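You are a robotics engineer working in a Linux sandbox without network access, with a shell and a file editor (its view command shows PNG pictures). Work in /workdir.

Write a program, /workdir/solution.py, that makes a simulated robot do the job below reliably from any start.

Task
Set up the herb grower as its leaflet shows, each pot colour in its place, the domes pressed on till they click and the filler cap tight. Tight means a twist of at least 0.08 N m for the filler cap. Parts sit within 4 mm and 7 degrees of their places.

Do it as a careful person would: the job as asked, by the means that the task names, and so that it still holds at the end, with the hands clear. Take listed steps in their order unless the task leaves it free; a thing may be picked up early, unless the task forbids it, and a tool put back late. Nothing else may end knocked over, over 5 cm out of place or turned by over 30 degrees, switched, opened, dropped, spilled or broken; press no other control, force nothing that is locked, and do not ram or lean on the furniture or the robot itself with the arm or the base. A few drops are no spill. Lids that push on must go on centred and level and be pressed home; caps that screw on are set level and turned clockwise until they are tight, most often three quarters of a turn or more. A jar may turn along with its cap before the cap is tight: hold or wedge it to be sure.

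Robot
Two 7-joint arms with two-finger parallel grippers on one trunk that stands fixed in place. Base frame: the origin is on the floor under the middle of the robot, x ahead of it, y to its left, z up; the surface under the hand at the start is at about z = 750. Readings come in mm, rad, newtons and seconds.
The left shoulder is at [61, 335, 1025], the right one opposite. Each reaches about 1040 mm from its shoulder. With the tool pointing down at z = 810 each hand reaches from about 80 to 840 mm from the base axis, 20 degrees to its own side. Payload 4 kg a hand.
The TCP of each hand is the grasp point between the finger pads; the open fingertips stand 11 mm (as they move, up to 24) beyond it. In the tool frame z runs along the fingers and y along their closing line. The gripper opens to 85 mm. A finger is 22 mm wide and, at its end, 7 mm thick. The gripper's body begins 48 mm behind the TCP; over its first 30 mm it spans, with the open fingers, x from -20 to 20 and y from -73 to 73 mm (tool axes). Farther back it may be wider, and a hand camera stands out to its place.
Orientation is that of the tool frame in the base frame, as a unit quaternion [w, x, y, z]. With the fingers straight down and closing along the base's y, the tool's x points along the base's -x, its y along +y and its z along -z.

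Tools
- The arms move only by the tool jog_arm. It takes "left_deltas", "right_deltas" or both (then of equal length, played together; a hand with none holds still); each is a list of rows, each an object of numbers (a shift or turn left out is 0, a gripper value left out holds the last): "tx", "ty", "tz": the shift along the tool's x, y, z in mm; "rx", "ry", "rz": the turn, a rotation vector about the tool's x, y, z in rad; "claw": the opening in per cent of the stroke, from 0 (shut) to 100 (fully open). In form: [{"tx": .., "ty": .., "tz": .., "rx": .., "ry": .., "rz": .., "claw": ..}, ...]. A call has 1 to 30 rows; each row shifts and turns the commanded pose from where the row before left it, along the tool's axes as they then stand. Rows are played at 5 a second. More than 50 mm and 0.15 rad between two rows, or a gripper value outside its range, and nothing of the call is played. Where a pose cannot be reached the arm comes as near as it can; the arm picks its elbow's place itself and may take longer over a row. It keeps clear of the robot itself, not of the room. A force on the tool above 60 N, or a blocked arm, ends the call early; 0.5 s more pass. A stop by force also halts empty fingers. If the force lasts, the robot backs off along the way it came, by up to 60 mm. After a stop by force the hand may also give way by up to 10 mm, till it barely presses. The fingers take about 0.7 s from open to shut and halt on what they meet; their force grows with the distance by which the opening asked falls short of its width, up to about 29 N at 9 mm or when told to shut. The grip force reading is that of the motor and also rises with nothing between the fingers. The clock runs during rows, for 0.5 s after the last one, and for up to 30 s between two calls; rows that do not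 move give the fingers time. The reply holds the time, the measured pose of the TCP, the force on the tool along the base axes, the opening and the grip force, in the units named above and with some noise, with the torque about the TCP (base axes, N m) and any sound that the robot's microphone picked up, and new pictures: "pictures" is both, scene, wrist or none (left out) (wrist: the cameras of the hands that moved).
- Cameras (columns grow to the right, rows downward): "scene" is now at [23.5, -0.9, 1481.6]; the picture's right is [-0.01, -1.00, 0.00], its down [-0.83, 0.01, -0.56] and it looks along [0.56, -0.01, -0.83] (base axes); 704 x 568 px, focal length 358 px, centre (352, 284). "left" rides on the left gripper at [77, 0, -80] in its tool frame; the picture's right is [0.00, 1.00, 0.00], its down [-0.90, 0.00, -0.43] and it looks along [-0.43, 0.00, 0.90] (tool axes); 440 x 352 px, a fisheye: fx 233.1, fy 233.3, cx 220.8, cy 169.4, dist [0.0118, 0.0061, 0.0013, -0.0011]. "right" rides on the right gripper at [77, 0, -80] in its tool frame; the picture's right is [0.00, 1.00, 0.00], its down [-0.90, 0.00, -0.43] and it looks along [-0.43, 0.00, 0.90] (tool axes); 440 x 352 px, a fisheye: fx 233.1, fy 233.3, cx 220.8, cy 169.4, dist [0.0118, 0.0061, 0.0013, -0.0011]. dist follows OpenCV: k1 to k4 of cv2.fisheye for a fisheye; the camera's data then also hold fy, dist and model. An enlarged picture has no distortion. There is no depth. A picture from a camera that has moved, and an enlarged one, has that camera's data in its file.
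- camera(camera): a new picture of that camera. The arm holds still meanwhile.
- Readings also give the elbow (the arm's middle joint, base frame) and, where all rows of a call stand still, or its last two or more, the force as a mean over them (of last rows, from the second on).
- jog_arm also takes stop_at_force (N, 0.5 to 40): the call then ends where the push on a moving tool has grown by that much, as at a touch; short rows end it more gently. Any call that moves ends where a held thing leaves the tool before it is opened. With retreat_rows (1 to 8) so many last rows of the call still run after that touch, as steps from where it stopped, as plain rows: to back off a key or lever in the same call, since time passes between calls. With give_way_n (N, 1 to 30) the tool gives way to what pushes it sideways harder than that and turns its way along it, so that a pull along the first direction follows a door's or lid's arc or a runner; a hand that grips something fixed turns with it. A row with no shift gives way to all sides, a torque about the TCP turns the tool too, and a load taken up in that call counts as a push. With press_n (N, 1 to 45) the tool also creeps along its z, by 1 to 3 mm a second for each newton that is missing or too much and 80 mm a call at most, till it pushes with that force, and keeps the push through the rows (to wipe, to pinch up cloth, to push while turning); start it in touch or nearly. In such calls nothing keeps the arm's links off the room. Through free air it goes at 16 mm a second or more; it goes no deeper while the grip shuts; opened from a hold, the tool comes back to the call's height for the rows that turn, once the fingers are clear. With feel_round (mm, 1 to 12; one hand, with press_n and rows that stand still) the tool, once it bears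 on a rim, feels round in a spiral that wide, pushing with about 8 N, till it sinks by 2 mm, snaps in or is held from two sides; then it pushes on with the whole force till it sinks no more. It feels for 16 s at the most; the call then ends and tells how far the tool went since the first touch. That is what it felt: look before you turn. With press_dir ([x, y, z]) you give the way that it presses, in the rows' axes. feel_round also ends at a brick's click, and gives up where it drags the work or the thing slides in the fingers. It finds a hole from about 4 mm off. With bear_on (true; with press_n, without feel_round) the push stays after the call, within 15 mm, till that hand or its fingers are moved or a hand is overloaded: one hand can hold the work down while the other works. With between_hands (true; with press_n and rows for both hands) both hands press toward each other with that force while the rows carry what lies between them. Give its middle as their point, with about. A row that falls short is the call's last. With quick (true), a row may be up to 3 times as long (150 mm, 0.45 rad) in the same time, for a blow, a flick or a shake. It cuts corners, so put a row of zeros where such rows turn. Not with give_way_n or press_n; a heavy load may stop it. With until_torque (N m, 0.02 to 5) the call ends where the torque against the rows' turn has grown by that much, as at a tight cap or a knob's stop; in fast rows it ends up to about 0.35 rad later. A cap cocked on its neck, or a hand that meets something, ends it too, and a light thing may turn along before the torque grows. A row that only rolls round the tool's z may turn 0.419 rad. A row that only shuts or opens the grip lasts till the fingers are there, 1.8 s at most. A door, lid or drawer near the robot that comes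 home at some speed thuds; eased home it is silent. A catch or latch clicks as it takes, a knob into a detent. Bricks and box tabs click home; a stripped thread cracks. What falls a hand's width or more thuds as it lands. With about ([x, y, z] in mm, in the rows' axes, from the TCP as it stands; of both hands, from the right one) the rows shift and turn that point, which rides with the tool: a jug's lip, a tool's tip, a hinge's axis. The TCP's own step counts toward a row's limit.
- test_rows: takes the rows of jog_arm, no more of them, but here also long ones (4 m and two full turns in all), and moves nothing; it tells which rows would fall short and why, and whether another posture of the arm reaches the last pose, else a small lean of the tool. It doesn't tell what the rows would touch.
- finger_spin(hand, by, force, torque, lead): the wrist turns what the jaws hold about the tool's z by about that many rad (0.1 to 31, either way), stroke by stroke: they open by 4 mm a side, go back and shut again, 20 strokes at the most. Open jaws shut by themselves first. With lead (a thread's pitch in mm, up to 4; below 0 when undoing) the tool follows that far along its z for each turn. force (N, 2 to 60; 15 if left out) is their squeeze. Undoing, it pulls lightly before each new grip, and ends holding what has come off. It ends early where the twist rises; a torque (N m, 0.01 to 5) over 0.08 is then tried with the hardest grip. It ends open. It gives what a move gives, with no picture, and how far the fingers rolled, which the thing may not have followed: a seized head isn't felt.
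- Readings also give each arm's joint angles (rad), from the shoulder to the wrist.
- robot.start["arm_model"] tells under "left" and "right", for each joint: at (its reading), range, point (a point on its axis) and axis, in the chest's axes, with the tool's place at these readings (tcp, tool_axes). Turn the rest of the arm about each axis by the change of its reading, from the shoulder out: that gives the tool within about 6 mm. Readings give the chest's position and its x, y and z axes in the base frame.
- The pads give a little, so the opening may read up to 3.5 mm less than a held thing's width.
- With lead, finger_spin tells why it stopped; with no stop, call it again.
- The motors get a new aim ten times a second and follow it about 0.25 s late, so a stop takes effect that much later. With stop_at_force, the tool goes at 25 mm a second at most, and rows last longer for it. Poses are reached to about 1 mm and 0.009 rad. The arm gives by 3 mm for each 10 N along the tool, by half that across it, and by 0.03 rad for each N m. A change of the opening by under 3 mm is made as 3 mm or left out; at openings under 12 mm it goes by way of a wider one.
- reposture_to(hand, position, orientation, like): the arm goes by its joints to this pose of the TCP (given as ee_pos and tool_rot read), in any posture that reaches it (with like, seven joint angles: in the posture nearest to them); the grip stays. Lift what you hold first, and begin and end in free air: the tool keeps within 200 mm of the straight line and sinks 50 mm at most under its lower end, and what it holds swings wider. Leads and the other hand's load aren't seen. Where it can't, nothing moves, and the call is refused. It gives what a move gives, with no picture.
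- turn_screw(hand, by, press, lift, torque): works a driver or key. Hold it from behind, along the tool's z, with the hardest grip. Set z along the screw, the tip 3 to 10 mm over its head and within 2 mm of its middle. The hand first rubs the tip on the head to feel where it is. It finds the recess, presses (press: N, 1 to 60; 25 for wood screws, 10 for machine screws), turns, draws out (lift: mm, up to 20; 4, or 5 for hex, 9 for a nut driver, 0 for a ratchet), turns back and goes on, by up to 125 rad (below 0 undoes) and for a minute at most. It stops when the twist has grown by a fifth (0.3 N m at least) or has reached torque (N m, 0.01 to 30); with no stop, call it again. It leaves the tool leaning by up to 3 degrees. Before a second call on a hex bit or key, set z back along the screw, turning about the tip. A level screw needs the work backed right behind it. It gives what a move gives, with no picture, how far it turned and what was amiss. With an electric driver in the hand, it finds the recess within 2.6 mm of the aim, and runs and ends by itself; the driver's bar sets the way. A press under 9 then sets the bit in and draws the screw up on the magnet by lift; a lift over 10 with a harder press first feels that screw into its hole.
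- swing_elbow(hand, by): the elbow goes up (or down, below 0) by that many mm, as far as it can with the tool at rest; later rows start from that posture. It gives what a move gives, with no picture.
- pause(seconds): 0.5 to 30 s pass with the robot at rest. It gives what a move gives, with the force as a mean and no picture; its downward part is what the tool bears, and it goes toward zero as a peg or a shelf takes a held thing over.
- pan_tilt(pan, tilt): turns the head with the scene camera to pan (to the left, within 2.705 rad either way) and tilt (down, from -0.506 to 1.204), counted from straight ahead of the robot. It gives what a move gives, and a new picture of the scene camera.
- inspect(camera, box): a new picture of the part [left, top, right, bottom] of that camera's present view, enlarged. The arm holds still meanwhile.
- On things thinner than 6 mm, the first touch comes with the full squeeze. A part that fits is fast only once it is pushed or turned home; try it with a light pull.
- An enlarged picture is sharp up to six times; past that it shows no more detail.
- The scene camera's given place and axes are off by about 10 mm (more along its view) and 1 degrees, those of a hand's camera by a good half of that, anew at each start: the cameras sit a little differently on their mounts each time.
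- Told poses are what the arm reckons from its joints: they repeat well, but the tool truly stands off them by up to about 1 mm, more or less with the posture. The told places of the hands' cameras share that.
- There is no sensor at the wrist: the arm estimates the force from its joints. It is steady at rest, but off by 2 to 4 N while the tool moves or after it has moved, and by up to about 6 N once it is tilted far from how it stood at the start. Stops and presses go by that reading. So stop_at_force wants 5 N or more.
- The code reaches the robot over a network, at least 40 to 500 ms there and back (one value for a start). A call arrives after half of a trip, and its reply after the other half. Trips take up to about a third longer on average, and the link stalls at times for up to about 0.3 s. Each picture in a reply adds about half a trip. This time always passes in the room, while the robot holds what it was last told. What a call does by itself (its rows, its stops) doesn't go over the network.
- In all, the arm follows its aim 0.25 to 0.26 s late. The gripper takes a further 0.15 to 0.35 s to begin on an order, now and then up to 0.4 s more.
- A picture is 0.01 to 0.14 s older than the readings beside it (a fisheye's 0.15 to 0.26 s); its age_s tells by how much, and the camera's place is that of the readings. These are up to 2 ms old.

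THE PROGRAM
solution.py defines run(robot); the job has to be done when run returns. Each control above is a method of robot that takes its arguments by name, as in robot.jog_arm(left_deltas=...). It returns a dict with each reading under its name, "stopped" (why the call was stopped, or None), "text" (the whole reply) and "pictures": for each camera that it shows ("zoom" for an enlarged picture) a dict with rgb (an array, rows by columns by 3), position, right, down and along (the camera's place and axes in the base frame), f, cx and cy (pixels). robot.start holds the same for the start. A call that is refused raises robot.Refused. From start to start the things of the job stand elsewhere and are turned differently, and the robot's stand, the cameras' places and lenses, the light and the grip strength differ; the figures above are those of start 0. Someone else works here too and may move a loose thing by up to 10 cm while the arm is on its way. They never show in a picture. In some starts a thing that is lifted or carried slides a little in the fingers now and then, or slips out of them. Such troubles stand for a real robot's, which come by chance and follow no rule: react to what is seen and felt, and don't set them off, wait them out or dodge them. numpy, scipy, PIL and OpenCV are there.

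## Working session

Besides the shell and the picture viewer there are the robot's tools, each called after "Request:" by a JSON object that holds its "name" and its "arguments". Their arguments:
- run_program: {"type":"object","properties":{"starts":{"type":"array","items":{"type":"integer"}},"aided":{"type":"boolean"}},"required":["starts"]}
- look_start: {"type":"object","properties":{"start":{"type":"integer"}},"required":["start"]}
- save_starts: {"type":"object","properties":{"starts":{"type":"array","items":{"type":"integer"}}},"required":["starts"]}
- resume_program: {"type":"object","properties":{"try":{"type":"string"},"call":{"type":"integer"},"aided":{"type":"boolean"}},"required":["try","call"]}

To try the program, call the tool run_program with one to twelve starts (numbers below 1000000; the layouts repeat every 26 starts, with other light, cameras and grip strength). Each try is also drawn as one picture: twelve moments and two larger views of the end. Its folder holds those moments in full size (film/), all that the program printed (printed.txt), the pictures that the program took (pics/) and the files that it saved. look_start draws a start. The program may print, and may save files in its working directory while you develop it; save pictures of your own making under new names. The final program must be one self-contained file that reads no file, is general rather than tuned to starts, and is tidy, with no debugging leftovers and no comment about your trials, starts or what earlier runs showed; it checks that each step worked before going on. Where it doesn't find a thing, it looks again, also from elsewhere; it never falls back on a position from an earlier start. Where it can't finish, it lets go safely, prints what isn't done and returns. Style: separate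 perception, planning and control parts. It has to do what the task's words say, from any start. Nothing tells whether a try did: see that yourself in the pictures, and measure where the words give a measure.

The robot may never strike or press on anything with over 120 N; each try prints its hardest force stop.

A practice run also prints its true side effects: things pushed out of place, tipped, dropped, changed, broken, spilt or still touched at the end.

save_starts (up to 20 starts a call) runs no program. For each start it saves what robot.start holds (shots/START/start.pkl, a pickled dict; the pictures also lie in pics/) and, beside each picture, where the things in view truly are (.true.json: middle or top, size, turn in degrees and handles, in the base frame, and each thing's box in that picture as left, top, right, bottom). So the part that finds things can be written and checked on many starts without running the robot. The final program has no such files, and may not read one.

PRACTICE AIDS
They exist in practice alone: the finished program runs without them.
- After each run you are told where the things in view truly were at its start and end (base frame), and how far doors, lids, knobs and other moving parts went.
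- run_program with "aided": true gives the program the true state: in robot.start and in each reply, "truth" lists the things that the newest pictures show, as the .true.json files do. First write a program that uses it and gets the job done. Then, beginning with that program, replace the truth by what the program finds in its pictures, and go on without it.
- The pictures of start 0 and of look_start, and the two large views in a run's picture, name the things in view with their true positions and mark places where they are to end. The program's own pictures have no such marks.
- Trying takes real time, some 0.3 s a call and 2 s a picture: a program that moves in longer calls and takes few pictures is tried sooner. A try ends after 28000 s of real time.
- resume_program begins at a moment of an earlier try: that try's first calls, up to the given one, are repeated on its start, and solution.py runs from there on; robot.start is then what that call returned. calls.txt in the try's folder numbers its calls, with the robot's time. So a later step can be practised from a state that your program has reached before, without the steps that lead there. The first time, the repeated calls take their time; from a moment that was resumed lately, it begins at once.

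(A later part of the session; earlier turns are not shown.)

```bash
cd /workdir && cat dev/p2*.py | head -c 29000
```

```text
# ======================================================================================
# Perception
# ======================================================================================

def disc(radius):
    size = 2 * max(1, int(round(radius))) + 1
    return cv2.getStructuringElement(cv2.MORPH_ELLIPSE, (size, size))


def log_colour(rgb):
    """Brightness, red over green and blue over green, as logarithms."""
    value = np.log(cv2.GaussianBlur(rgb.astype(np.float32), (0, 0), 0.8) + 6)
    return np.stack([value.mean(-1), value[..., 0] - value[..., 1], value[..., 2] - value[..., 1]], -1)


def wood_colour(rgb):
    """The log colour of the table top in a wide picture: the reference for that camera's colours."""
    colour = log_colour(rgb).reshape(-1, 3)
    light, red, blue = colour.T
    return np.median(colour[(light > 4.2) & (abs(red - 0.07) < 0.15) & (blue > -0.6) & (blue < -0.13)], axis=0)


def fill(mask, pixels, value=1):
    """Paints the convex hull of some pixels."""
    hull = cv2.convexHull(np.round(np.clip(pixels, -1e4, 1e4) * 16).astype(np.int32))
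    cv2.fillConvexPoly(mask, hull, value, cv2.LINE_8, 4)


def sample(image, pixels):
    pixels = pixels.astype(np.float32)
    return cv2.remap(image, pixels[..., 0], pixels[..., 1], cv2.INTER_LINEAR, borderMode=cv2.BORDER_REPLICATE)


class Camera:
    """What has been learnt about one camera: its colour cast and how it sits off its told place."""

    def __init__(self, name, rgb):
        self.name = name
        self.wood = wood_colour(rgb)
        self.mount = np.zeros(6)


class View:
    """A picture without distortion, with the place that it was taken from."""

    def __init__(self, picture, camera, fingers):
        u, _, v = np.linalg.svd(np.array([picture['right'], picture['down'], picture['along']]).T)
        self.told = Pose(picture['position'], u @ v)
        self.camera = camera
        self.f = picture['f']
        self.centre = np.array([picture['cx'], picture['cy']]) - 0.5
        self.rgb = cv2.GaussianBlur(picture['rgb'].astype(np.float32), (0, 0), 0.6)
        self.colour = log_colour(picture['rgb']) - camera.wood
        self.shape = self.rgb.shape[:2]
        self.grain = float(np.median(np.linalg.norm(np.gradient(self.rgb, axis=1), axis=-1)))
        self.fingers = fingers                  # solids of the hand that stand in the view
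        self._likeness = {}

    @property
    def blind(self):
        return self.cover(self.fingers, self.f / 90)

    def eye(self, mount=None):
        mount = self.camera.mount if mount is None else mount
        return self.told @ Pose(mount[:3], turn(mount[3:]))

    def project(self, points, mount=None):
        local = self.eye(mount).inverse()(points)
        return local[..., :2] / np.maximum(local[..., 2:], 5) * self.f + self.centre

    def unproject(self, pixel, z):
        eye = self.eye()
        ray = eye.R @ np.r_[(np.asarray(pixel) - self.centre) / self.f, 1]
        return eye.p + ray * (z - eye.p[2]) / min(ray[2], -1e-3)

    def scale(self, point):
        """Pixels per mm at a point."""
        return self.f / max(20.0, self.eye().inverse()(point)[2])

    @property
    def table_scale(self):
        return self.scale(self.unproject(np.array(self.shape[::-1]) / 2, TABLE + 25))

    def holds(self, pixels, margin=0):
        return np.all((pixels >= margin) & (pixels <= np.array(self.shape[::-1]) - 1 - margin), axis=-1)

    def cover(self, solids, grow=0):
        """The mask of the pixels that some solids cover."""
        mask = np.zeros(self.shape, np.uint8)
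        for solid in solids:
            fill(mask, self.project(solid))
        return (cv2.dilate(mask, disc(grow)) if grow else mask) > 0

    def shows(self, points, covers=()):
        """Which points are in the picture, behind neither the fingers nor any of some things."""
        eye, pixels = self.eye(), self.project(points)
        shown = self.holds(pixels, 4) & (eye.inverse()(points)[:, 2] > 20)
        shown[shown] = ~self.blind[tuple(np.round(pixels[shown]).astype(int).T[::-1])]
        for cover in covers:
            rays = unit(points[shown] - eye.p)
            if np.any(np.linalg.norm(np.cross(rays, cover.middle - eye.p), axis=1) < 0.8 * cover.kind.size):
                shown[shown] = ~cover.hides(eye.p, points[shown])
        return shown

    def likeness(self, colour):
        """For each pixel, from 0 to 1, how much it looks like this colour."""
        if colour not in self._likeness:
            self._likeness[colour] = self._compute_likeness(colour).astype(np.float32)
        return self._likeness[colour]

    def _compute_likeness(self, colour):
        light, red, blue = np.moveaxis(self.colour, -1, 0)
        plain = ramp(red, 0.1, 0.05) * ramp(red, -0.3, -0.2) * ramp(blue, 0.55, 0.42)
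        if colour == 'green':
            return ramp(red, -0.18, -0.32) * ramp(blue, 0.35, 0.2)
        if colour == 'yellow':
            return ramp(blue, -0.2, -0.4) * ramp(red, -0.15, -0.05) * ramp(red, 0.42, 0.3)
        if colour == 'purple':
            return ramp(blue, 0.45, 0.65) * ramp(red, 0.02, 0.14)
        if colour == 'orange':
            in_glare = ramp(light, -0.45, -0.3) * ramp(red, 0.22, 0.32) * ramp(blue, -0.4, -0.3) * ramp(blue, 0.05, -0.05)
            return np.maximum(in_glare, ramp(red, 0.28, 0.42) * ramp(blue + 0.4 * red, 0.02, -0.1))
        if colour == 'red':
            return ramp(red, 0.35, 0.6) * ramp(blue + 0.4 * red, -0.05, 0.1) * ramp(blue, 0.55, 0.4)
        if colour == 'peat':
            return (ramp(red, 0.04, 0.09) * ramp(red, 0.45, 0.33) * ramp(light, -0.05, -0.25)
                    * ramp(blue, -0.42, -0.28) * ramp(blue, 0.3, 0.18))
        if colour == 'brown':
            peat = self.likeness('peat')
            sprout = np.maximum(ramp(red + blue, -0.08, -0.16), ramp(light, -0.6, -0.75) * ramp(blue, 0.1, 0.05))
            near_peat = cv2.dilate(cv2.erode(peat, disc(1)), disc(7 * self.table_scale))
            return np.maximum(peat, sprout * ramp(red, 0.14, 0.1) * near_peat)
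        if colour == 'dark':
            return plain * ramp(blue, 0.08, 0.16) * ramp(light, -0.25, -0.45)
        if colour == 'grey':
            return plain * ramp(blue, 0.11, 0.18) * ramp(light, -0.5, -0.3)
        if colour == 'wood':
            return (ramp(red, -0.13, -0.08) * ramp(red, 0.4, 0.3) * ramp(light + ramp(red, 0.1, 0.2), -0.75, -0.6)
                    * ramp(blue, -0.3, -0.2) * ramp(blue - 0.1 * ramp(light, -0.1, 0.1) - 0.3 * np.maximum(red, 0), 0.08, 0.05))
        return plain * ramp(light, -0.7, -0.45) * ramp(self._narrow(blue), 0.04, 0.12)

    def _narrow(self, channel):
        """What stands out of a channel over no more than a dome's width: not glare, nor large grey things."""
        radius = 26 * self.table_scale
        step = max(1, int(radius / 8))
        small = cv2.resize(np.maximum(channel, -0.02), None, fx=1 / step, fy=1 / step, interpolation=cv2.INTER_AREA)
        broad = cv2.morphologyEx(small, cv2.MORPH_OPEN, disc(radius / step))
        return channel - cv2.resize(broad, self.shape[::-1])


# ---- Fitting a shape to the edges in pictures ----------------------------------------------

def contour(view, pose, solid, spacing=4.0):
    """Points of a convex solid along its outline in a view, with the outward directions in the picture."""
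    pixels = view.project(pose(solid))
    order = cv2.convexHull(pixels.astype(np.float32), returnPoints=False)[:, 0]
    start, end = order, np.roll(order, -1)
    sides = pixels[end] - pixels[start]
    lengths = np.linalg.norm(sides, axis=1) + 1e-9
    ends = np.cumsum(lengths)
    along = np.linspace(0, ends[-1], int(np.clip(ends[-1] / spacing, 16, 240)), endpoint=False)
    side = np.searchsorted(ends, along, 'right')
    share = 1 - (ends[side] - along) / lengths[side]
    points = solid[start[side]] + share[:, None] * (solid[end[side]] - solid[start[side]])
    normals = unit(sides[side][:, ::-1] * (1, -1))
    normals *= np.sign(np.sum(normals * (view.project(pose(points)) - pixels[order].mean(0)), axis=1))[:, None]
    return points, normals


def depth_inside(pixels, corners):
    """How many pixels deep some pixels lie inside the convex hull of the corners."""
    hull = cv2.convexHull(corners.astype(np.float32))
    return np.array([cv2.pointPolygonTest(hull, (float(u), float(v)), True) for u, v in pixels])


def outline(view, kind, pose):
    """The points of a part that make edges from a view's standpoint, with their outward directions."""
    found = []
    for index, mark in enumerate(kind.marks):
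        points, normals = contour(view, pose, mark)
        pixels = view.project(pose(points))
        flat = np.ptp(mark[:, 2]) == 0
        covers = kind.solids[index + 1:len(kind.marks)] if flat else kind.marks[:index] + kind.marks[index + 1:]
        keep = np.ones(len(points), bool)
        for cover in covers:
            keep &= depth_inside(pixels, view.project(pose(cover))) < -1
        found.append((points[keep], normals[keep]))
    for upper, lower in kind.holes:
        for edge, other in [(upper, lower)] if upper is lower else [(upper, lower), (lower, upper)]:
            points, normals = contour(view, pose, edge)
            keep = depth_inside(view.project(pose(points)), view.project(pose(other))) > -0.05
            found.append((points[keep], -normals[keep]))
    for ring in kind.rings if view.scale(pose.p) > 3 else ():
        points, normals = contour(view, pose, ring)
        keep = np.sum(points[:, :2] * (pose.inverse()(view.eye().p) - points)[:, :2], axis=1) > 0
        found.append((points[keep], normals[keep]))
    return [np.vstack(column) for column in zip(*found)]


def share_shown(view, thing, covers=()):
    """The share of a part's outline that is in sight in a view."""
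    if view.eye().inverse()(thing.middle)[2] < 30 or not view.holds(view.project(thing.middle), -300):
        return 0.0
    return view.shows(thing.pose(outline(view, thing.kind, thing.pose)[0]), covers).mean()


class Edges:
    """The edges found in one view near where a part's outline is expected."""

    def __init__(self, view, kind, pose, covers, reach):
        self.view = view
        points, normals = outline(view, kind, pose)
        shown = view.shows(pose(points), covers)
        points, normals = points[shown], normals[shown]
        self.expected = len(points)
        if not self.expected:
            self.points, self.normals, self.pixels = points, normals, normals
            return
        pixels = view.project(pose(points))
        span = int(np.ceil(2 * reach))
        steps = np.arange(-span - 5, span + 6) / 2
        lines = pixels[:, None] + normals[:, None] * steps[None, :, None]
        along = normals[:, None, ::-1] * (1.5, -1.5)
        slope = np.gradient(sum(sample(view.rgb, lines + along * side) for side in (-1, 0, 1)) / 3, 0.5, axis=1)
        strength, weight, least = np.linalg.norm(slope, axis=-1) / np.sqrt(3), 1, max(1.8, view.grain)
        if kind.shading:
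            strength = np.maximum(0, -kind.shading * slope[..., 2 if kind.shading > 0 else 1])
        elif kind.shading == 0 or kind.rings and view.scale(pose.p) > 3:
            least = max(0.9, view.grain)
        else:
            like = sample(view.likeness(kind.colour), lines)
            weight = (0.1 + np.roll(like, 4, axis=1)) * (1 - 0.8 * np.roll(like, -4, axis=1))
        peak = (strength >= np.roll(strength, 1, axis=1)) & (strength >= np.roll(strength, -1, axis=1))
        merit = (np.sqrt(strength) * weight * peak * np.exp(-0.5 * (steps / reach) ** 2))[:, 5:-5]
        rows, best = np.arange(len(points)), merit.argmax(1) + 5
        before, at, after = (strength[rows, best + shift] for shift in (-1, 0, 1))
        offset = steps[best] + 0.25 * (before - after) / np.minimum(before - 2 * at + after, -1e-6)
        keep = (merit.max(1) > 0) & (at > least)
        self.points, self.normals = points[keep], normals[keep]
        self.pixels = (pixels + normals * offset[:, None])[keep]

    def misses(self, pose, mount=None):
        """How far, in pixels, the outline at this pose lies off the found edges."""
        return np.sum((self.view.project(pose(self.points), mount) - self.pixels) * self.normals, axis=1)


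def robust_solve(misses, start, sigma, tolerance):
    """The parameters that best remove the misses, disregarding outliers, held near zero by their sigmas."""
    x = start.copy()
    for _ in range(4):
        now = misses(x)
        slopes = np.array([(misses(x + step) - now) / 0.01 for step in np.diag(sigma * 0.01)]).T
        weighted = slopes.T * (0.5 / (1 + (now / tolerance) ** 2) ** 2)
        x -= sigma * np.linalg.solve(weighted @ slopes + np.eye(len(x)), weighted @ now + x / sigma)
    return x


def agreement(edges, pose):
    """The share of the expected outline that has an edge right on it."""
    hits = sum(np.sum(abs(e.misses(pose)) < max(1.0, 0.35 * e.view.scale(pose.p))) for e in edges)
    return hits / max(20, sum(e.expected for e in edges))


def fit(views, thing, sigma, reach=5.0, axes=np.eye(3), pivot=None, covers=()):
    """The pose at which a part's outline lies on the edges in some views, and how well it does.

    `sigma` tells how far the part may be off along and about the axes; `covers` are things that may hide it.
    """
    sigma = np.maximum(np.array(sigma, float), 1e-5)
    pivot = thing.middle if pivot is None else pivot

    def posed(x):
        return thing.pose.moved(np.r_[axes @ x[:3], axes @ x[3:]], pivot)

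    x = np.zeros(6)
    for share in (1, 0.6, 0.3, 0.15, 0.1):
        reaches = [max(2.0, share * reach * view.scale(thing.middle)) for view in views]
        edges = [Edges(view, thing.kind, posed(x), covers, r) for view, r in zip(views, reaches)]
        x = robust_solve(lambda x: np.concatenate([e.misses(posed(x)) for e in edges]), x, sigma, max(reaches) / 2.5)
    return posed(x), agreement(edges, posed(x))


def scan(view, thing, twists, pivot, step, covers=()):
    """For each twist about a pivot, how much of a part's outline it puts within about `step` mm of edges."""
    points, normals = outline(view, thing.kind, thing.pose)
    points, normals = (rows[::len(points) // 200 + 1] for rows in (thing.pose(points), normals))
    blur = max(1.0, 0.5 * step * view.scale(thing.middle))
    image = np.log(cv2.GaussianBlur(view.rgb, (0, 0), blur) + 20)
    across, down = (cv2.Sobel(image, cv2.CV_32F, *order, ksize=1) * blur for order in ((1, 0), (0, 1)))
    tensor = np.dstack([(across * across).sum(-1), 2 * (across * down).sum(-1), (down * down).sum(-1)])
    weights = np.c_[normals[:, 0] ** 2, normals.prod(1), normals[:, 1] ** 2]
    like = view.likeness(thing.kind.colour)
    unknown = (view.blind | view.cover([solid for cover in covers for solid in cover.solids()], 3)).astype(np.float32)
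    scores = []
    for batch in np.array_split(twists, len(twists) // 2000 + 1):
        turns = Rotation.from_rotvec(batch[:, 3:]).as_matrix()
        pixels = view.project((points - pivot) @ turns.transpose(0, 2, 1) + pivot + batch[:, None, :3])
        tensors = sample(tensor, pixels)
        score = (np.sum(tensors * weights, axis=-1) / (tensors[..., 0] + tensors[..., 2] + 0.03 ** 2)) ** 2
        if thing.kind.shading != 0 and not thing.kind.rings:
            score += 0.5 * (sample(like, pixels - 2.5 * blur * normals) - sample(like, pixels + 2.5 * blur * normals))
        scores.append(np.where(view.holds(pixels) & (sample(unknown, pixels) < 0.5), score, 0.3).mean(1))
    return np.concatenate(scores)


def seek(view, thing, reach, step, yaws=(0.0,), covers=()):
    """Like `fit`, for a part that may have slid this far on its support and turned by one of some yaws."""
    shifts = np.arange(-reach, reach + step / 2, step)
    places = box(shifts, shifts, yaws)
    twists = np.c_[places[:, :2], np.zeros((len(places), 3)), places[:, 2]]
    scores = scan(view, thing, twists, thing.middle, step, covers) - 0.03 * np.linalg.norm(places[:, :2], axis=1) / reach
    near = Thing(thing.kind, thing.pose.moved(twists[scores.argmax()], thing.middle))
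    return fit([view], near, (2 * step, 2 * step, 0, 0, 0, 0.03 * (len(yaws) > 1)), 2 * step, covers=covers)


def fit_held(view, load, grip, axes, gap, slid=False):
    """The pose of a part between the fingers, and how well it fits.

    The axes are those at the time of the grasp: level across the fingers, along their closing line, and up.
    A part can be off along the first; one that has slid also along the last and about the second.
    """
    pivot, kind = load.pose(grip.point), load.kind.held
    if kind.is_round:
        kind = kind.squeezed(load.pose.R.T @ axes[:, 1], min(1, (gap + 0.8) / grip.width))
    thing = Thing(kind, load.pose)
    lever = np.linalg.norm(kind.points - grip.point, axis=1).max()
    for step, counts in ((1.2, (7, 8, 10)), (0.5, (4, 4, 4))) if slid else ((0.5, (8, 0, 0)),):
        steps = box(*(np.arange(-count, count + 1) * step for count in counts))
        twists = np.c_[steps[:, :2] @ axes[:, [0, 2]].T, np.outer(steps[:, 2] / lever, axes[:, 1])]
        scores = scan(view, thing, twists, pivot, step) - 0.006 * np.linalg.norm(steps, axis=1)
        thing.pose = thing.pose.moved(twists[scores.argmax()], pivot)
    sigma = (1, 0.3, 1, 0.005, 0.02, 0.005) if slid else (1, 0.3, 0.08, 0.003, 0.003, 0.005)
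    return fit([view], thing, sigma, 1.0, axes, pivot)


def fit_resting(views, thing, reach=5.0, covers=(), height=0.0):
    """Fits a part that can only slide and turn on its support."""
    spins = 0 if thing.kind.is_round and abs(thing.pose.R[2, 2]) > 0.9 else 0.1
    return fit(views, thing, (reach, reach, height, 0, 0, spins), reach, covers=covers)


# ---- Finding parts by colour and silhouette ------------------------------------------------

class Finder:
    """Matches the silhouettes of one kind of part to the patches of its colour in one view."""

    def __init__(self, view, kind, floor, covers):
        self.view, self.kind, self.floor = view, kind, floor
        scale = view.table_scale
        self.shrink = min(1.0, (100 if kind.size > 100 else 36) / (kind.size * scale))
        self.scale = scale * self.shrink
        self.border = int(kind.size * self.scale) + 8
        like = view.likeness(kind.colour)
        if kind.size < 100:
            like = cv2.morphologyEx(like, cv2.MORPH_CLOSE, disc(2.5 * scale))
        self.like = self._shrunk(like, 0)
        self.known = self._shrunk((~(view.blind | view.cover(covers, 2))).astype(np.float32), 0)
        self.like *= self.known

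    def _shrunk(self, image, outside):
        small = cv2.resize(image, None, fx=self.shrink, fy=self.shrink, interpolation=cv2.INTER_AREA)
        return cv2.copyMakeBorder(small, *[self.border] * 4, cv2.BORDER_CONSTANT, value=outside)

    def _project(self, points):
        return (self.view.project(points) + 0.5) * self.shrink - 0.5 + self.border

    def _unproject(self, pixel, z):
        return self.view.unproject((pixel - self.border + 0.5) / self.shrink - 0.5, z)

    def _silhouette(self, pose):
        """The part's mask, and the pixel at which that mask begins."""
        marks = [self._project(pose(mark)) for mark in self.kind.marks]
        corner = np.floor(np.vstack(marks).min(0)).astype(int) - 5
        size = np.minimum(np.ceil(np.vstack(marks).max(0)).astype(int) + 6 - corner, 400)
        mask = np.zeros(size[::-1], np.uint8)
        for mark in marks:
            fill(mask, mark - corner)
        for upper, _ in self.kind.holes:
            fill(mask, self._project(pose(upper)) - corner, 0)
        return mask, corner

    def _match(self, pose, reach):
        """Slides the silhouette by up to `reach` pixels; gives the best score and the pose there."""
        mask, corner = self._silhouette(pose)
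        low = np.maximum(corner - reach, 0)
        high = np.minimum(corner + mask.shape[::-1] + reach, self.like.shape[::-1])
        if np.any(high - low < mask.shape[::-1]) or not mask.any():
            return 0.0, pose
        window = np.s_[low[1]:high[1], low[0]:high[0]]
        like, unknown = self.like[window], 1 - self.known[window]
        inner = mask.astype(np.float32)
        ring = cv2.dilate(inner, disc(4)) - inner
        scores = (cv2.matchTemplate(like + 0.5 * unknown, inner / inner.sum(), cv2.TM_CCORR)
                  - cv2.matchTemplate(like + 0.1 * unknown, ring / ring.sum(), cv2.TM_CCORR))
        _, score, _, at = cv2.minMaxLoc(scores)
        middle = pose(np.vstack(self.kind.marks).mean(0))
        return score, pose.shifted(self._unproject(self._project(middle) + low + at - corner, middle[2]) - middle)

    def _candidates(self, pixel, attitude):
        steps = 1 if self.kind.is_round and abs(attitude[2, 2]) > 0.9 else 24 if self.kind.is_round else 90
        for yaw in np.arange(steps) * 2 * np.pi / steps:
            pose = resting(self.kind, attitude, yaw, (0, 0), self.floor)
            middle = pose(np.vstack(self.kind.marks).mean(0))
            yield pose.shifted(self._unproject(pixel, middle[2]) - middle)

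    def _best(self, pixel, reach):
        best = (0.0, None)
        for rank, attitude in enumerate(self.kind.rests):
            _, pose = max((self._match(pose, reach) for pose in self._candidates(pixel, attitude)), key=lambda m: m[0])
            score, pose = self._match(pose, 3)
            best = max(best, (score - 0.03 * bool(rank), pose), key=lambda m: m[0])
            if best[0] > 0.85:
                break
        return best

    def find(self):
        """The parts of this kind that the view shows."""
        things = []
        count, labels, stats, _ = cv2.connectedComponentsWithStats((self.like > 0.5).astype(np.uint8))
        for label in range(1, count):
            for _ in range(3):
                pixels = np.argwhere((labels == label) & (self.like > 0.5))[:, ::-1]
                if len(pixels) < 20:
                    break
                area = self._silhouette(next(self._candidates(pixels.mean(0), self.kind.rests[0])))[0].sum()
                if not 0.3 < len(pixels) / max(area, 1) < 5:
                    break
                reach = int(max(5, np.ptp(pixels, axis=0).max() * (0.2 if len(pixels) < 1.3 * area else 0.5)))
                score, pose = self._best(pixels.mean(0), reach)
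                if score < 0.45:
                    break
                things.append(Thing(self.kind, pose, score))
                used = np.zeros(self.like.shape, np.uint8)
                for mark in self.kind.marks:
                    fill(used, self._project(pose(mark)))
                used = cv2.dilate(used, disc(1)) > 0
                self.like[used], self.known[used] = 0, 0
        return things


def colour_match(view, thing, covers):
    """How much more a part's silhouette has of the part's colour than the ring around it."""
    inner = view.cover([thing.pose(mark) for mark in thing.kind.marks])
    inner &= ~view.cover([thing.pose(upper) for upper, _ in thing.kind.holes])
    ring = view.cover(thing.solids(), 6 * view.scale(thing.middle)) & ~view.cover(thing.solids(), 1)
    clear = ~view.blind & ~view.cover([solid for cover in covers for solid in cover.solids()])
    like = view.likeness(thing.kind.colour)
    inside, around = (like[mask & clear].sum() / max(10, np.sum(mask & clear)) for mask in (inner, ring))
    return inside - 0.7 * around


# ---- The tank, and the cameras' mounts as measured on it --------------------------------------

def tank_rim(view, near, reach, yaws):
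    """The tank within `reach` of a place, by the thin light line of its rim; None if it doesn't show.

    Its rim is sought at several heights, since the camera may be nearer or farther than it is told to be.
    """
    cell, best = 1.5, (0.2, None)
    steps = np.arange(-reach - 150, reach + 150, cell)
    xs, ys = np.meshgrid(near[0] + steps, near[1] + steps)
    for floor in TABLE + np.arange(-21, 22, 7 if reach < 100 else 14):
        pixels = view.project(np.stack([xs, ys, np.full_like(xs, floor + TANK_RIM)], -1))
        light = sample(np.log(view.rgb[..., 2] + 6), pixels)
        line = ramp(cv2.morphologyEx(light, cv2.MORPH_TOPHAT, disc(4)), 0.02, 0.12) * view.holds(pixels)
        line = cv2.GaussianBlur((line * sample(view.likeness('grey'), pixels)).astype(np.float32), (0, 0), 1.2)
        for yaw in yaws:
            template = np.zeros((200, 200), np.float32)
            corners = flat_pose(0, 0, 0, yaw)(plate((-73.2, 73.2), (-118.2, 118.2), 0))[[0, 1, 3, 2], :2] / cell + 100
            cv2.polylines(template, [np.round(corners).astype(np.int32)], True, 1.0)
            _, score, _, at = cv2.minMaxLoc(cv2.matchTemplate(line, template / template.sum(), cv2.TM_CCORR))
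            if score > best[0]:
                best = (score, Thing(TANK, flat_pose(xs[0, at[0] + 100], ys[at[1] + 100, 0], floor, yaw), score))
    return best[1]


def sight_tank(view, near, reach, yaws):
    """The tank as one view shows it, scored by how well its shape fits; None if it doesn't show."""
    seen = tank_rim(view, near, reach, yaws)
    if seen:
        seen.pose, seen.score = fit([view], seen, (5, 5, 10, 0.015, 0.015, 0.02), 5.0)
    return seen if seen and seen.score > 0.75 else None


def find_tank(views):
    """The tank as the best of some views from above shows it; None if none does."""
    tanks = filter(None, (sight_tank(view, view.eye().p, 260, np.arange(-30, 31, 2) * DEG) for view in views))
    tank = max(tanks, key=lambda thing: thing.score, default=None)
    return tank and Thing(TANK, flat_pose(*tank.pose.p[:2], TABLE, bearing(tank.pose.R[:, 0])))


def calibrate(views, tank):
    """Solves for the tank's pose and for the mounts of the cameras of some views; gives the views that bear it out."""
    edges = []
    for view in views:
        seen = sight_tank(view, tank.middle, 40, bearing(tank.pose.R[:, 0]) + np.arange(-3, 3.1, 1.5) * DEG)
        if seen:
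            edges.append(Edges(view, TANK, seen.pose, (), 2.0))
    cameras = list({e.view.camera.name: e.view.camera for e in edges}.values())
    sigma = np.r_[30, 30, 0.3, 0.05, np.tile([5, 5, 8, 0.012, 0.012, 0.012], len(cameras))]

    def posed(x):
        return tank.pose.moved(np.r_[x[:3], 0, 0, x[3]], tank.pose.p)

    def misses(x):
        return np.concatenate([e.misses(posed(x), x[4:].reshape(-1, 6)[cameras.index(e.view.camera)]) for e in edges])

    if edges:
        x = np.zeros(len(sigma))
        for tolerance in (100, 10, 3, 1):
            x = robust_solve(misses, x, sigma, tolerance)
        tank.pose = posed(x)
        for camera, mount in zip(cameras, x[4:].reshape(-1, 6)):
            camera.mount = mount
    return [e.view for e in edges if np.median(abs(e.misses(tank.pose))) < e.view.scale(tank.middle)]


# ---- What is on the table ------------------------------------------------------------------

CELL, MAP_CORNER, MAP_SHAPE = 2.0, np.array([100.0, -900.0]), (520, 900)
SURE = 0.62                                     # the score from which a sighting is trusted
TALLEST = 330.0                                 # the height taken for what no view sees past


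def overlap(a, b):
    """Whether two things would have to share the same room."""
    if RACK in (a.kind, b.kind) and (a.kind.is_round or b.kind.is_round):
        return False
    if length(a.middle - b.middle) > 0.7 * (a.kind.size + b.kind.size):
        return False
    return any(other.depth_of(np.vstack([thing.pose(thing.kind.skin)] + [s.mean(0) for s in thing.solids()])).max() > 2.2
               for thing, other in ((a, b), (b, a)))


def paint(things, grow=0):
    """A map of the table with the height of some things."""
    heights = np.full(MAP_SHAPE, TABLE, np.float32)
    solids = [solid for thing in things for solid in thing.solids()]
    for solid in sorted(solids, key=lambda solid: solid[:, 2].max()):
        fill(heights, (solid[:, :2] - MAP_CORNER)[:, ::-1] / CELL, float(solid[:, 2].max()))
    return cv2.dilate(heights, disc(grow / CELL)) if grow else heights


class Bench:
    """What is known of the table: the grower so far, the loose parts, and the heights of all else."""

    def __init__(self, tank):
        self.tank = tank
        self.built = [tank]
        self.loose = []
        self.doubts = []                        # the sightings that a close look did not bear out
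        self.clutter = np.full(MAP_SHAPE, TABLE, np.float32)

    def things(self, but=None):
        return [thing for thing in self.built + self.loose if thing is not but]

    def credit(self, thing):
        return thing.score - 0.15 * sum(doubt.kind is thing.kind and length(doubt.middle - thing.middle) < 40
                                        for doubt in self.doubts)

    def parts(self, kind):
        """The loose parts of a kind; of more sightings than the kit has parts, the surest ones."""
        left = kind.count - sum(thing.kind is kind for thing in self.built)
        seen = [thing for thing in self.loose if 
```

```bash
cd /workdir && cat dev/p2*.py | tail -c +28700; cat dev/p3*.py
```

```text
                      for doubt in self.doubts)

    def parts(self, kind):
        """The loose parts of a kind; of more sightings than the kit has parts, the surest ones."""
        left = kind.count - sum(thing.kind is kind for thing in self.built)
        seen = [thing for thing in self.loose if thing.kind is kind and self.credit(thing) > 0.42]
        return sorted(seen, key=self.credit, reverse=True)[:left]

    def move_grower(self, change):
        for thing in self.built:
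            thing.pose = change @ thing.pose

    def track_grower(self, view, covers=(), far=False):
        """Follows the grower to where a view shows it; tells whether it does show it."""
        base = self.built[:2][-1]
        thing, covers = Thing(base.kind.seated, base.pose), [*covers, *self.built[2:]]
        if far:
            pose, quality = seek(view, thing, 112, 4, np.arange(-30, 31, 2) * DEG, covers)
        else:
            pose, quality = fit([view], thing, (2, 2, 0, 0, 0, 0.01), 4.0, covers=covers)
        if quality > 0.7:
            self.move_grower(pose @ base.pose.inverse())
        return quality > 0.7

    def floor(self, thing):
        """The height of what a thing stands on."""
        for rack in self.parts(RACK):
            if thing.kind.is_round and rack.depth_of(np.r_[thing.middle[:2], TABLE + RACK_PLATE / 2]) > 0:
                return TABLE + RACK_PLATE
        return TABLE

    def _judge(self, views, thing):
        """Fits a thing anew to the views that show it well, and scores it; None if there are none."""
        views = [view for view in views if share_shown(view, thing, self.built) > 0.7]
        if not views:
            return None
        thing = Thing(thing.kind, thing.pose.shifted(Z * (self.floor(thing) - thing.bottom)))
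        thing.pose, edges = fit_resting(views, thing, 5.0, self.built)
        colour = np.mean([colour_match(view, thing, self.built) for view in views])
        thing.score = (edges + colour) / 2 - 0.06 * (abs(thing.pose.R[2] - thing.kind.rests[0][2]).max() > 0.3)
        return thing

    def _recheck(self, views, thing):
        """A known thing as some views show it now; a glimpse at the border only tells that it is still there."""
        seen = self._judge(views, thing)
        central = any(view.holds(view.project(thing.middle), 0.2 * view.shape[0]) for view in views)
        return seen if seen and (central or seen.score < 0.4) else thing

    def notice(self, views):
        """Brings the loose things up to date with what some views show."""
        covers = [solid for thing in self.built for solid in thing.solids()]
        for kind in KINDS:
            if sum(thing.kind is kind for thing in self.built) == kind.count:
                continue
            sightings = [self._recheck(views, thing) for thing in self.loose if thing.kind is kind]
            for view in views:
                for thing in Finder(view, kind, TABLE, covers).find():
                    if not any(other.score > 0.7 and length(thing.middle - other.middle) < 8 for other in sightings):
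                        sightings += filter(None, [self._judge(views, thing)])
            others = [thing for thing in self.loose if thing.kind is not kind]
            self.loose = []
            for thing in sorted(others + sightings, key=lambda thing: -thing.score):
                if thing.score > 0.5 and thing.middle[0] > 260 and not any(overlap(thing, other) for other in self.things()):
                    self.loose.append(thing)
        self.clutter[paint(self.sure_things(), 12) > TABLE] = TABLE

    def sure_things(self):
        return self.built + [thing for kind in KINDS for thing in self.parts(kind) if thing.score > SURE]

    def carve(self, views):
        """Maps the unknown things: they stand where no view sees the table, as high as no view sees past them."""
        known = [solid for thing in self.sure_things() for solid in thing.solids()]
        cells = np.stack(np.meshgrid(*(np.arange(1, n, 2) for n in MAP_SHAPE), indexing='ij'), -1) * CELL + MAP_CORNER
        heights, seen = np.full(cells.shape[:2], TALLEST, np.float32), np.zeros(cells.shape[:2], bool)
        for view in views:
            other = ~((view.likeness('wood') > 0.4) | view.cover(known, 5))
            other = cv2.morphologyEx(other.astype(np.uint8), cv2.MORPH_OPEN, disc(2))
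            other = cv2.morphologyEx(other, cv2.MORPH_CLOSE, disc(10)).astype(np.float32)
            blind = view.blind.astype(np.float32)
            for height in (0, 160, 200, 240, 280):
                pixels = view.project(np.dstack([cells, np.full(heights.shape, TABLE + max(height, 4))]))
                shown = view.holds(pixels) & (sample(blind, pixels) < 0.5)
                heights[shown & (sample(other, pixels) < 0.5) & (heights > height)] = height
                seen |= shown & (height == 0)
        table = np.zeros(heights.shape, np.uint8)
        fill(table, np.argwhere(cv2.erode((heights == 0).astype(np.uint8), disc(4)))[:, ::-1])
        heights[~(seen & (table > 0)) & (cells[..., 0] < self.tank.middle[0] + 200)] = 0
        heights = cv2.morphologyEx(heights, cv2.MORPH_OPEN, disc(1))
        self.clutter = TABLE + cv2.resize(heights, MAP_SHAPE[::-1], interpolation=cv2.INTER_NEAREST)


# ======================================================================================
# Planning
# ======================================================================================

SHOULDER = np.array([60.0, 330.0, 1025.0])      # the left one; the right arm is the left one's mirror image
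UPPER_ARM, FOREARM, WRIST_TO_TCP = 420.8, 314.4, 309.5
JOINT_LIMITS = np.array([3.05, 2.2, 3.05, 2.53, 3.05, 2.04, 3.05])
DOWN = np.diag([1.0, -1.0, -1.0])
TILTS = np.arange(-60, 61, 5) * DEG


def pointing(yaw, tilt=0.0):
    """A tool orientation with the camera toward `yaw`, and the fingers swung from straight down toward it."""
    return turn(Z * yaw) @ turn(-Y * tilt) @ DOWN


def posture(side, pose):
    """The joint angles for a tool pose with the elbow up and a little out, and the wrist's place from the shoulder."""
    mirror = np.array([1, side, 1])
    R = pose.R * mirror * mirror[:, None]
    wrist = pose.p * mirror - WRIST_TO_TCP * R[:, 2] - SHOULDER
    span, line = min(length(wrist), UPPER_ARM + FOREARM - 1), unit(wrist)
    along = (span ** 2 + UPPER_ARM ** 2 - FOREARM ** 2) / (2 * span)
    up = turn(-line * 20 * DEG) @ unit(Z - line * line[2])
    elbow = line * along + up * np.sqrt(max(0.0, UPPER_ARM ** 2 - along ** 2))
    q1, q2 = -bearing(elbow), angle_between(elbow, Z)
    upper = turn(-Z * q1) @ turn(Y * q2)
    forearm = upper.T @ (line * span - elbow)
    q3, q4 = bearing(forearm), angle_between(forearm, Z)
    rest = (upper @ turn(Z * q3) @ turn(Y * q4)).T @ R @ np.diag([-1, -1, 1])
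    return np.array([q1, q2, q3, q4, bearing(rest[:, 2]), angle_between(rest[:, 2], Z),
                     np.arctan2(rest[2, 1], -rest[2, 0])]), wrist


def strain(side, pose):
    """How awkward a tool pose is for an arm; infinite out of its reach."""
    joints, wrist = posture(side, pose)
    span, spare = length(wrist), (JOINT_LIMITS - abs(joints))[[1, 3, 5, 6]]
    if span > 712 or spare.min() < 0.08 or wrist[0] < 90:
        return np.inf
    return float(1.5 * ramp(span, 660, 712) + ramp(spare, 0.5, 0.08).sum() + ramp(wrist[0], 220, 90)
                 + 0.6 * ramp(abs(joints[4]), 1.2, 2.4) + 0.6 * ramp(joints[5], 0.5, 0.1)
                 + 0.1 * abs(joints[6]) + ramp(-wrist[1], 200, 700))


class Relief:
    """The heights of what the hand has to keep clear of."""

    def __init__(self, bench, but=None):
        self._things = paint(bench.things(but))
        self._all = np.maximum(self._things, bench.clutter)
        self._grown = {}

    def depth(self, points, margin, clutter=True):
        """How far some points have to rise to be above all that is within `margin` of them sideways."""
        if (margin, clutter) not in self._grown:
            self._grown[margin, clutter] = cv2.dilate(self._all if clutter else self._things, disc(margin / CELL))
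        cells = np.clip(np.round((points[:, :2] - MAP_CORNER) / CELL).astype(int), 0, np.array(MAP_SHAPE) - 1)
        return float((self._grown[margin, clutter][cells[:, 0], cells[:, 1]] - points[:, 2]).max())

    def crowding(self, points):
        """The cost of the hand's being this near to things; infinite where it would touch a known one."""
        if self.depth(points, 2, clutter=False) > 0:
            return np.inf
        return float(sum(weight * ramp(self.depth(points, margin), 0, 6) for margin, weight in ((2, 6), (6, 2), (14, 0.7))))


# ---- Grasps ----------------------------------------------------------------------------

def grasps(thing, grips):
    """The tool poses at which a part can be taken where it lies, each with its grip."""
    axis = thing.pose.R[:, 2]
    for grip in grips:
        point = thing.pose(grip.point)
        if point[2] < thing.middle[2] - 15:
            continue
        if grip.axis is None and abs(axis[2]) > 0.99:
            yaws = np.arange(0, 360, 15) * DEG
        else:
            closing = np.cross(axis, Z) if grip.axis is None else thing.pose.R @ grip.axis
            yaws = bearing(closing) + np.array([-np.pi, np.pi]) / 2
        lowest = max(point[2] - grip.depth, thing.bottom + 1.5)
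        for yaw in yaws:
            for tilt in TILTS:
                R = pointing(yaw, tilt)
                tip = point + 10 * R[:, 2]
                tip[2] = lowest + 11 * abs(np.sin(tilt))
                yield grip, Pose(tip - tip_reach(grip.width) * R[:, 2], R)


def sight_cost(tool, kind, tip):
    """The cost of a held part's tip being hard to see: behind the fingers, out of the picture, or seen end on."""
    eye = tool @ CAMERA
    _, down, ahead = eye.inverse()(tip)
    below = np.arctan2(down, ahead)
    return float(6 * ramp(below, 18 * DEG, 28 * DEG) + 4 * ramp(-below, 26 * DEG, 40 * DEG)
                 + (kind.height / 110) ** 4 * ramp(angle_between(eye.p - tip, Z), 20 * DEG, 8 * DEG))


def lean(tool):
    return angle_between(tool.R[:, 2], -Z)


def spin(side, tool):
    """How far the hand is turned about its fingers from having its camera on the side away from the shoulder."""
    camera = turn_onto(tool.R[:, 2], -Z) @ tool.R[:, 0]
    return wrap(bearing(camera) - bearing(tool.p - SHOULDER * (1, side, 1)))


class Plan:
    """How one hand takes a part and brings it to a seat."""

    def __init__(self, side, grip, pick, gap, origin, seat, symmetry, drop, cost):
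        self.side, self.grip, self.pick, self.seat = side, grip, pick, seat
        self.origin = origin                    # the pose in which the part lies
        self.gap = gap                          # the opening on the way down to the part
        self.symmetry = symmetry                # which of the part's equivalent poses it ends in
        self.drop = drop                        # how far above its seat it is let go
        self.cost = cost


RELEASE = 11.0                                  # how much wider than a part the fingers open to leave it


def plan_picks(thing, grips, relief, sides=(1, -1), failed=()):
    """The ways to take a part, as (cost, side, grip, tool pose, opening), the best first."""
    picks = []
    for grip, tool in grasps(thing, grips):
        strains = {side: strain(side, tool) for side in sides}
        if min(strains.values()) == np.inf:
            continue
        gaps = [min(STROKE, grip.width + spare) for spare in (26, 12)]
        crowding, gap = min((relief.crowding(tool(hand_skin(gap, grip.width))) + extra, gap)
                            for gap, extra in zip(gaps, (0, 0.4)))
        for side in sides:
            if crowding + strains[side] < np.inf:
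                cost = (strains[side] + strain(side, tool.shifted(Z * 90))) / 2 + crowding
                off_middle = abs(tool.R[:, 0] @ (thing.pose(grip.point) - thing.middle))
                cost += 3 * sum(side == plan.side and length(tool.p - plan.pick.p) < 25
                                and length(turn_vector(tool.R @ plan.pick.R.T)) < 35 * DEG for plan in failed)
                picks.append((cost + 1.2 * lean(tool) + off_middle / 60, side, grip, tool, gap))
    return sorted((pick for pick in picks if pick[0] < np.inf), key=lambda pick: pick[0])


def placing_cost(side, grip, tool, seat, relief):
    """The cost of bringing a part to its seat with the tool ending thus, and the height to let it go at."""
    hover = tool.shifted(Z * (seat.entry + 25))
    cost = (strain(side, tool) + strain(side, hover)) / 2
    if cost == np.inf or seat.push and (not grip.firm or seat.kind is CAP and lean(tool) > 3 * DEG):
        return np.inf, 0.0
    points = tool(hand_skin(grip.width + RELEASE, grip.width))
    drop = max(0.0, relief.depth(points, 2, clutter=False) + (1.5 if seat.drop else 0.01))
    if drop > seat.drop + 0.5:
        return np.inf, 0.0
    if seat.carrier:
        cost += sight_cost(tool, seat.kind, seat.pose.p)
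    return cost + relief.crowding(points + Z * drop) + 0.03 * drop, drop


def plan_move(thing, seat, picks, relief):
    """The best of some picks from which a part can be brought to a seat; None if there is none."""
    best, placings = None, {}
    for pick_cost, side, grip, pick, gap in picks:
        if best and pick_cost >= best.cost:
            break
        hold = thing.pose.inverse() @ pick
        for symmetry in thing.kind.symmetries:
            tool = seat.pose @ symmetry @ hold
            if lean(tool) > 66 * DEG:
                continue
            key = (side, grip, tuple(np.round(tool.p)), tuple(np.round(tool.R, 1).flat))
            if key not in placings:
                placings[key] = placing_cost(side, grip, tool, seat, relief)
            cost, drop = placings[key]
            cost += pick_cost + 0.6 * lean(tool) + 0.1 * abs(spin(side, tool) - spin(side, pick))
            if cost < (best.cost if best else np.inf):
                best = Plan(side, grip, pick, gap, thing.pose, seat, symmetry, drop, cost)
    return best


def free_spots(thing, attitude, relief, middle_y):
    """Roomy poses on the near part of the table to put a part down in, the handiest first."""
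    kind, spots = thing.kind, []
    for yaw in [0.0] if kind.is_round and attitude[2, 2] > 0.9 else np.arange(0, 360, 30) * DEG:
        for x in np.arange(380, 701, 40):
            for y in np.arange(-400, 401, 40) + middle_y:
                pose = resting(kind, attitude, yaw, (x, y), TABLE)
                points = pose(kind.skin) * (1, 1, 0) + Z * (TABLE + 1)
                if points[:, 0].min() > 340 and abs(points[:, 1] - middle_y).max() < 440 and relief.depth(points, 14) < 0:
                    spots.append((length(thing.middle[:2] - (x, y)) + 250 * (relief.depth(points, 40) > 0), pose))
    return [pose for _, pose in sorted(spots, key=lambda spot: spot[0])]


def plan_detour(thing, attitude, seat, picks, relief, middle_y):
    """The best way to put a part down in an attitude, for a second grasp to take it on: its total cost, and its plan."""
    best, tried = (np.inf, None), []
    for pose in free_spots(thing, attitude, relief, middle_y):
        if any(length(pose.p - other.p) < 110 and np.allclose(pose.R, other.R) for other in tried):
            continue
        tried.append(pose)
        first = plan_move(thing, Seat(thing.kind, None, pose, drop=0 if attitude is thing.kind.rests[0] else 15),
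                          picks, relief)
        if first:
            moved = Thing(thing.kind, pose)
            second = plan_move(moved, seat, plan_picks(moved, moved.kind.grips, relief), relief)
            best = min(best, (first.cost / 2 + (second.cost if second else 15) + 1, first), key=lambda way: way[0])
        if best[0] < 3 + len(tried) * (0.7 if thing.kind.is_round else 0.1) or len(tried) > (70 if best[1] else 24):
            break
    return best


def plan_part(thing, seat, bench, put_down_before, failed, sides=(1, -1)):
    """A plan that brings a part to its seat, or else to a spot where it lies better; None if there is none."""
    kind, relief = thing.kind, Relief(bench, but=thing)
    for grips in (kind.grips, kind.spare_grips):
        picks = plan_picks(thing, grips, Relief(bench), sides, failed)
        direct = plan_move(thing, seat, picks, relief)
        if direct and (direct.cost < 4.5 or put_down_before):
            return direct
        for attitude in kind.rests[:2] if picks else ():
            cost, detour = plan_detour(thing, attitude, seat, picks, relief, bench.tank.middle[1])
            if direct or detour:
                return direct if direct and direct.cost < cost else detour
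    return None


# ---- Routes ----------------------------------------------------------------------------

CRUISE = TABLE + 95                             # long moves keep above any part, known or not


def turned_between(side, start, goal, share):
    """The orientation part way between two tool poses, such that the wrist never turns the wrong way round."""
    swings = [turn_onto(-Z, pose.R[:, 2]) for pose in (start, goal)]
    yaws = [spin(side, pose) + bearing(pose.p - SHOULDER * (1, side, 1)) for pose in (start, goal)]
    swing = turn((1 - share) * turn_vector(swings[0]) + share * turn_vector(swings[1]))
    return swing @ pointing((1 - share) * yaws[0] + share * yaws[1])


def track(side, start, goal, vias):
    """Tool poses from start to goal by way of some places; the tool turns on the longest leg."""
    corners = [start.p[:2], *vias, goal.p[:2]]
    legs = [length(b - a) for a, b in zip(corners, corners[1:])]
    turning = abs(spin(side, goal) - spin(side, start)) + angle_between(start.R[:, 2], goal.R[:, 2])
    poses, longest = [start], int(np.argmax(legs))
    for index, (a, b) in enumerate(zip(corners, corners[1:])):
        steps = int(np.ceil(max(legs[index] / 20, turning / 0.15 if index == longest else 0, 0.1)))
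        for share in np.arange(1, steps + 1) / steps:
            R = turned_between(side, start, goal, share if index == longest else float(index > longest))
            poses.append(Pose((*(a + share * (b - a)), 0), R))
    return poses


def plan_route(side, start, goal, points, relief):
    """Tool poses that lead up, across and down, with the points of the hand and its load clear of everything."""
    routes = []
    for limit in (np.inf, 680, 560):
        vias = [np.array([limit, end.p[1]]) for end in (start, goal) if end.p[0] > limit + 20]
        if limit < np.inf and not vias:
            continue
        poses = track(side, start, goal, vias)
        height = 20 + max(pose.p[2] + relief.depth(pose(points), 14, clutter=min(
            length((pose.p - end.p)[:2]) for end in (start, goal)) > 30) for pose in poses)
        if len(poses) > 4:
            height = max(height, CRUISE - min((points @ pose.R[2]).min() for pose in poses))
        heights = np.linspace(max(start.p[2], height), max(goal.p[2], height), len(poses))
        poses = [Pose((*pose.p[:2], z), pose.R) for pose, z in zip(poses, heights)]
        cost = heights.mean() + 3 * len(poses) + 100 * sum(strain(side, pose) == np.inf for pose in poses)
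        routes.append((cost, poses + [goal]))
    return min(routes, key=lambda route: route[0])[1]


def hover_pose(goal, load, seat, points, relief):
    """A tool pose over a seat, drawn back from the camera's side until the seat shows past the held part."""
    mouth = seat.pose.p + lathe([(20, seat.entry)], sides=12)
    back = -unit(goal.R[:, 0] * (1, 1, 0))
    for shift in (0, 15, 30, 45, 0):
        rise = max(relief.depth(goal(points) + back * share * shift, 4) for share in (0, 0.5, 1))
        by = Z * max(seat.entry + 25, rise + 14) + back * shift
        if Thing(load.kind, load.pose.shifted(by)).hides((goal.shifted(by) @ CAMERA).p, mouth).mean() < 0.45:
            break
    return goal.shifted(by)


def viewpoint(R, point, distance):
    """The tool pose of this orientation whose camera has a point straight ahead at this distance."""
    return Pose(point - R @ CAMERA((0, 0, distance)), R)


def plan_view(side, point, wanted, distance, bench):
    """A safe tool pose in reach from which a point is in plain sight, in an orientation near the wanted one."""
    relief, options = Relief(bench), []
    ring = point + lathe([(12, -8), (12, 12)], sides=6)
    covers = [thing for thing in bench.things() if 30 < length(thing.middle - point) < 200 and thing.top > point[2]]
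    for R in [wanted] + [pointing(yaw * DEG, tilt * DEG) for yaw in range(0, 360, 30) for tilt in (0, 12, 25, 40, 55)]:
        pose = viewpoint(R, point, distance)
        rise = max(0.0, relief.depth(pose(hand_skin(STROKE, STROKE)), 14) + 20)
        pose = pose.shifted(Z * rise)
        cost = strain(side, pose) + length(turn_vector(R @ wanted.T)) + rise / 40
        if cost < np.inf:
            eye = (pose @ CAMERA).p
            hidden = np.any([thing.hides(eye, ring) for thing in covers] + [np.zeros(len(ring))], axis=0).mean()
            options.append((cost + 6 * hidden + 3 * ramp(angle_between(eye - point, Z), 35 * DEG, 70 * DEG), pose))
    return min(options, key=lambda option: option[0], default=(0, None))[1]
```

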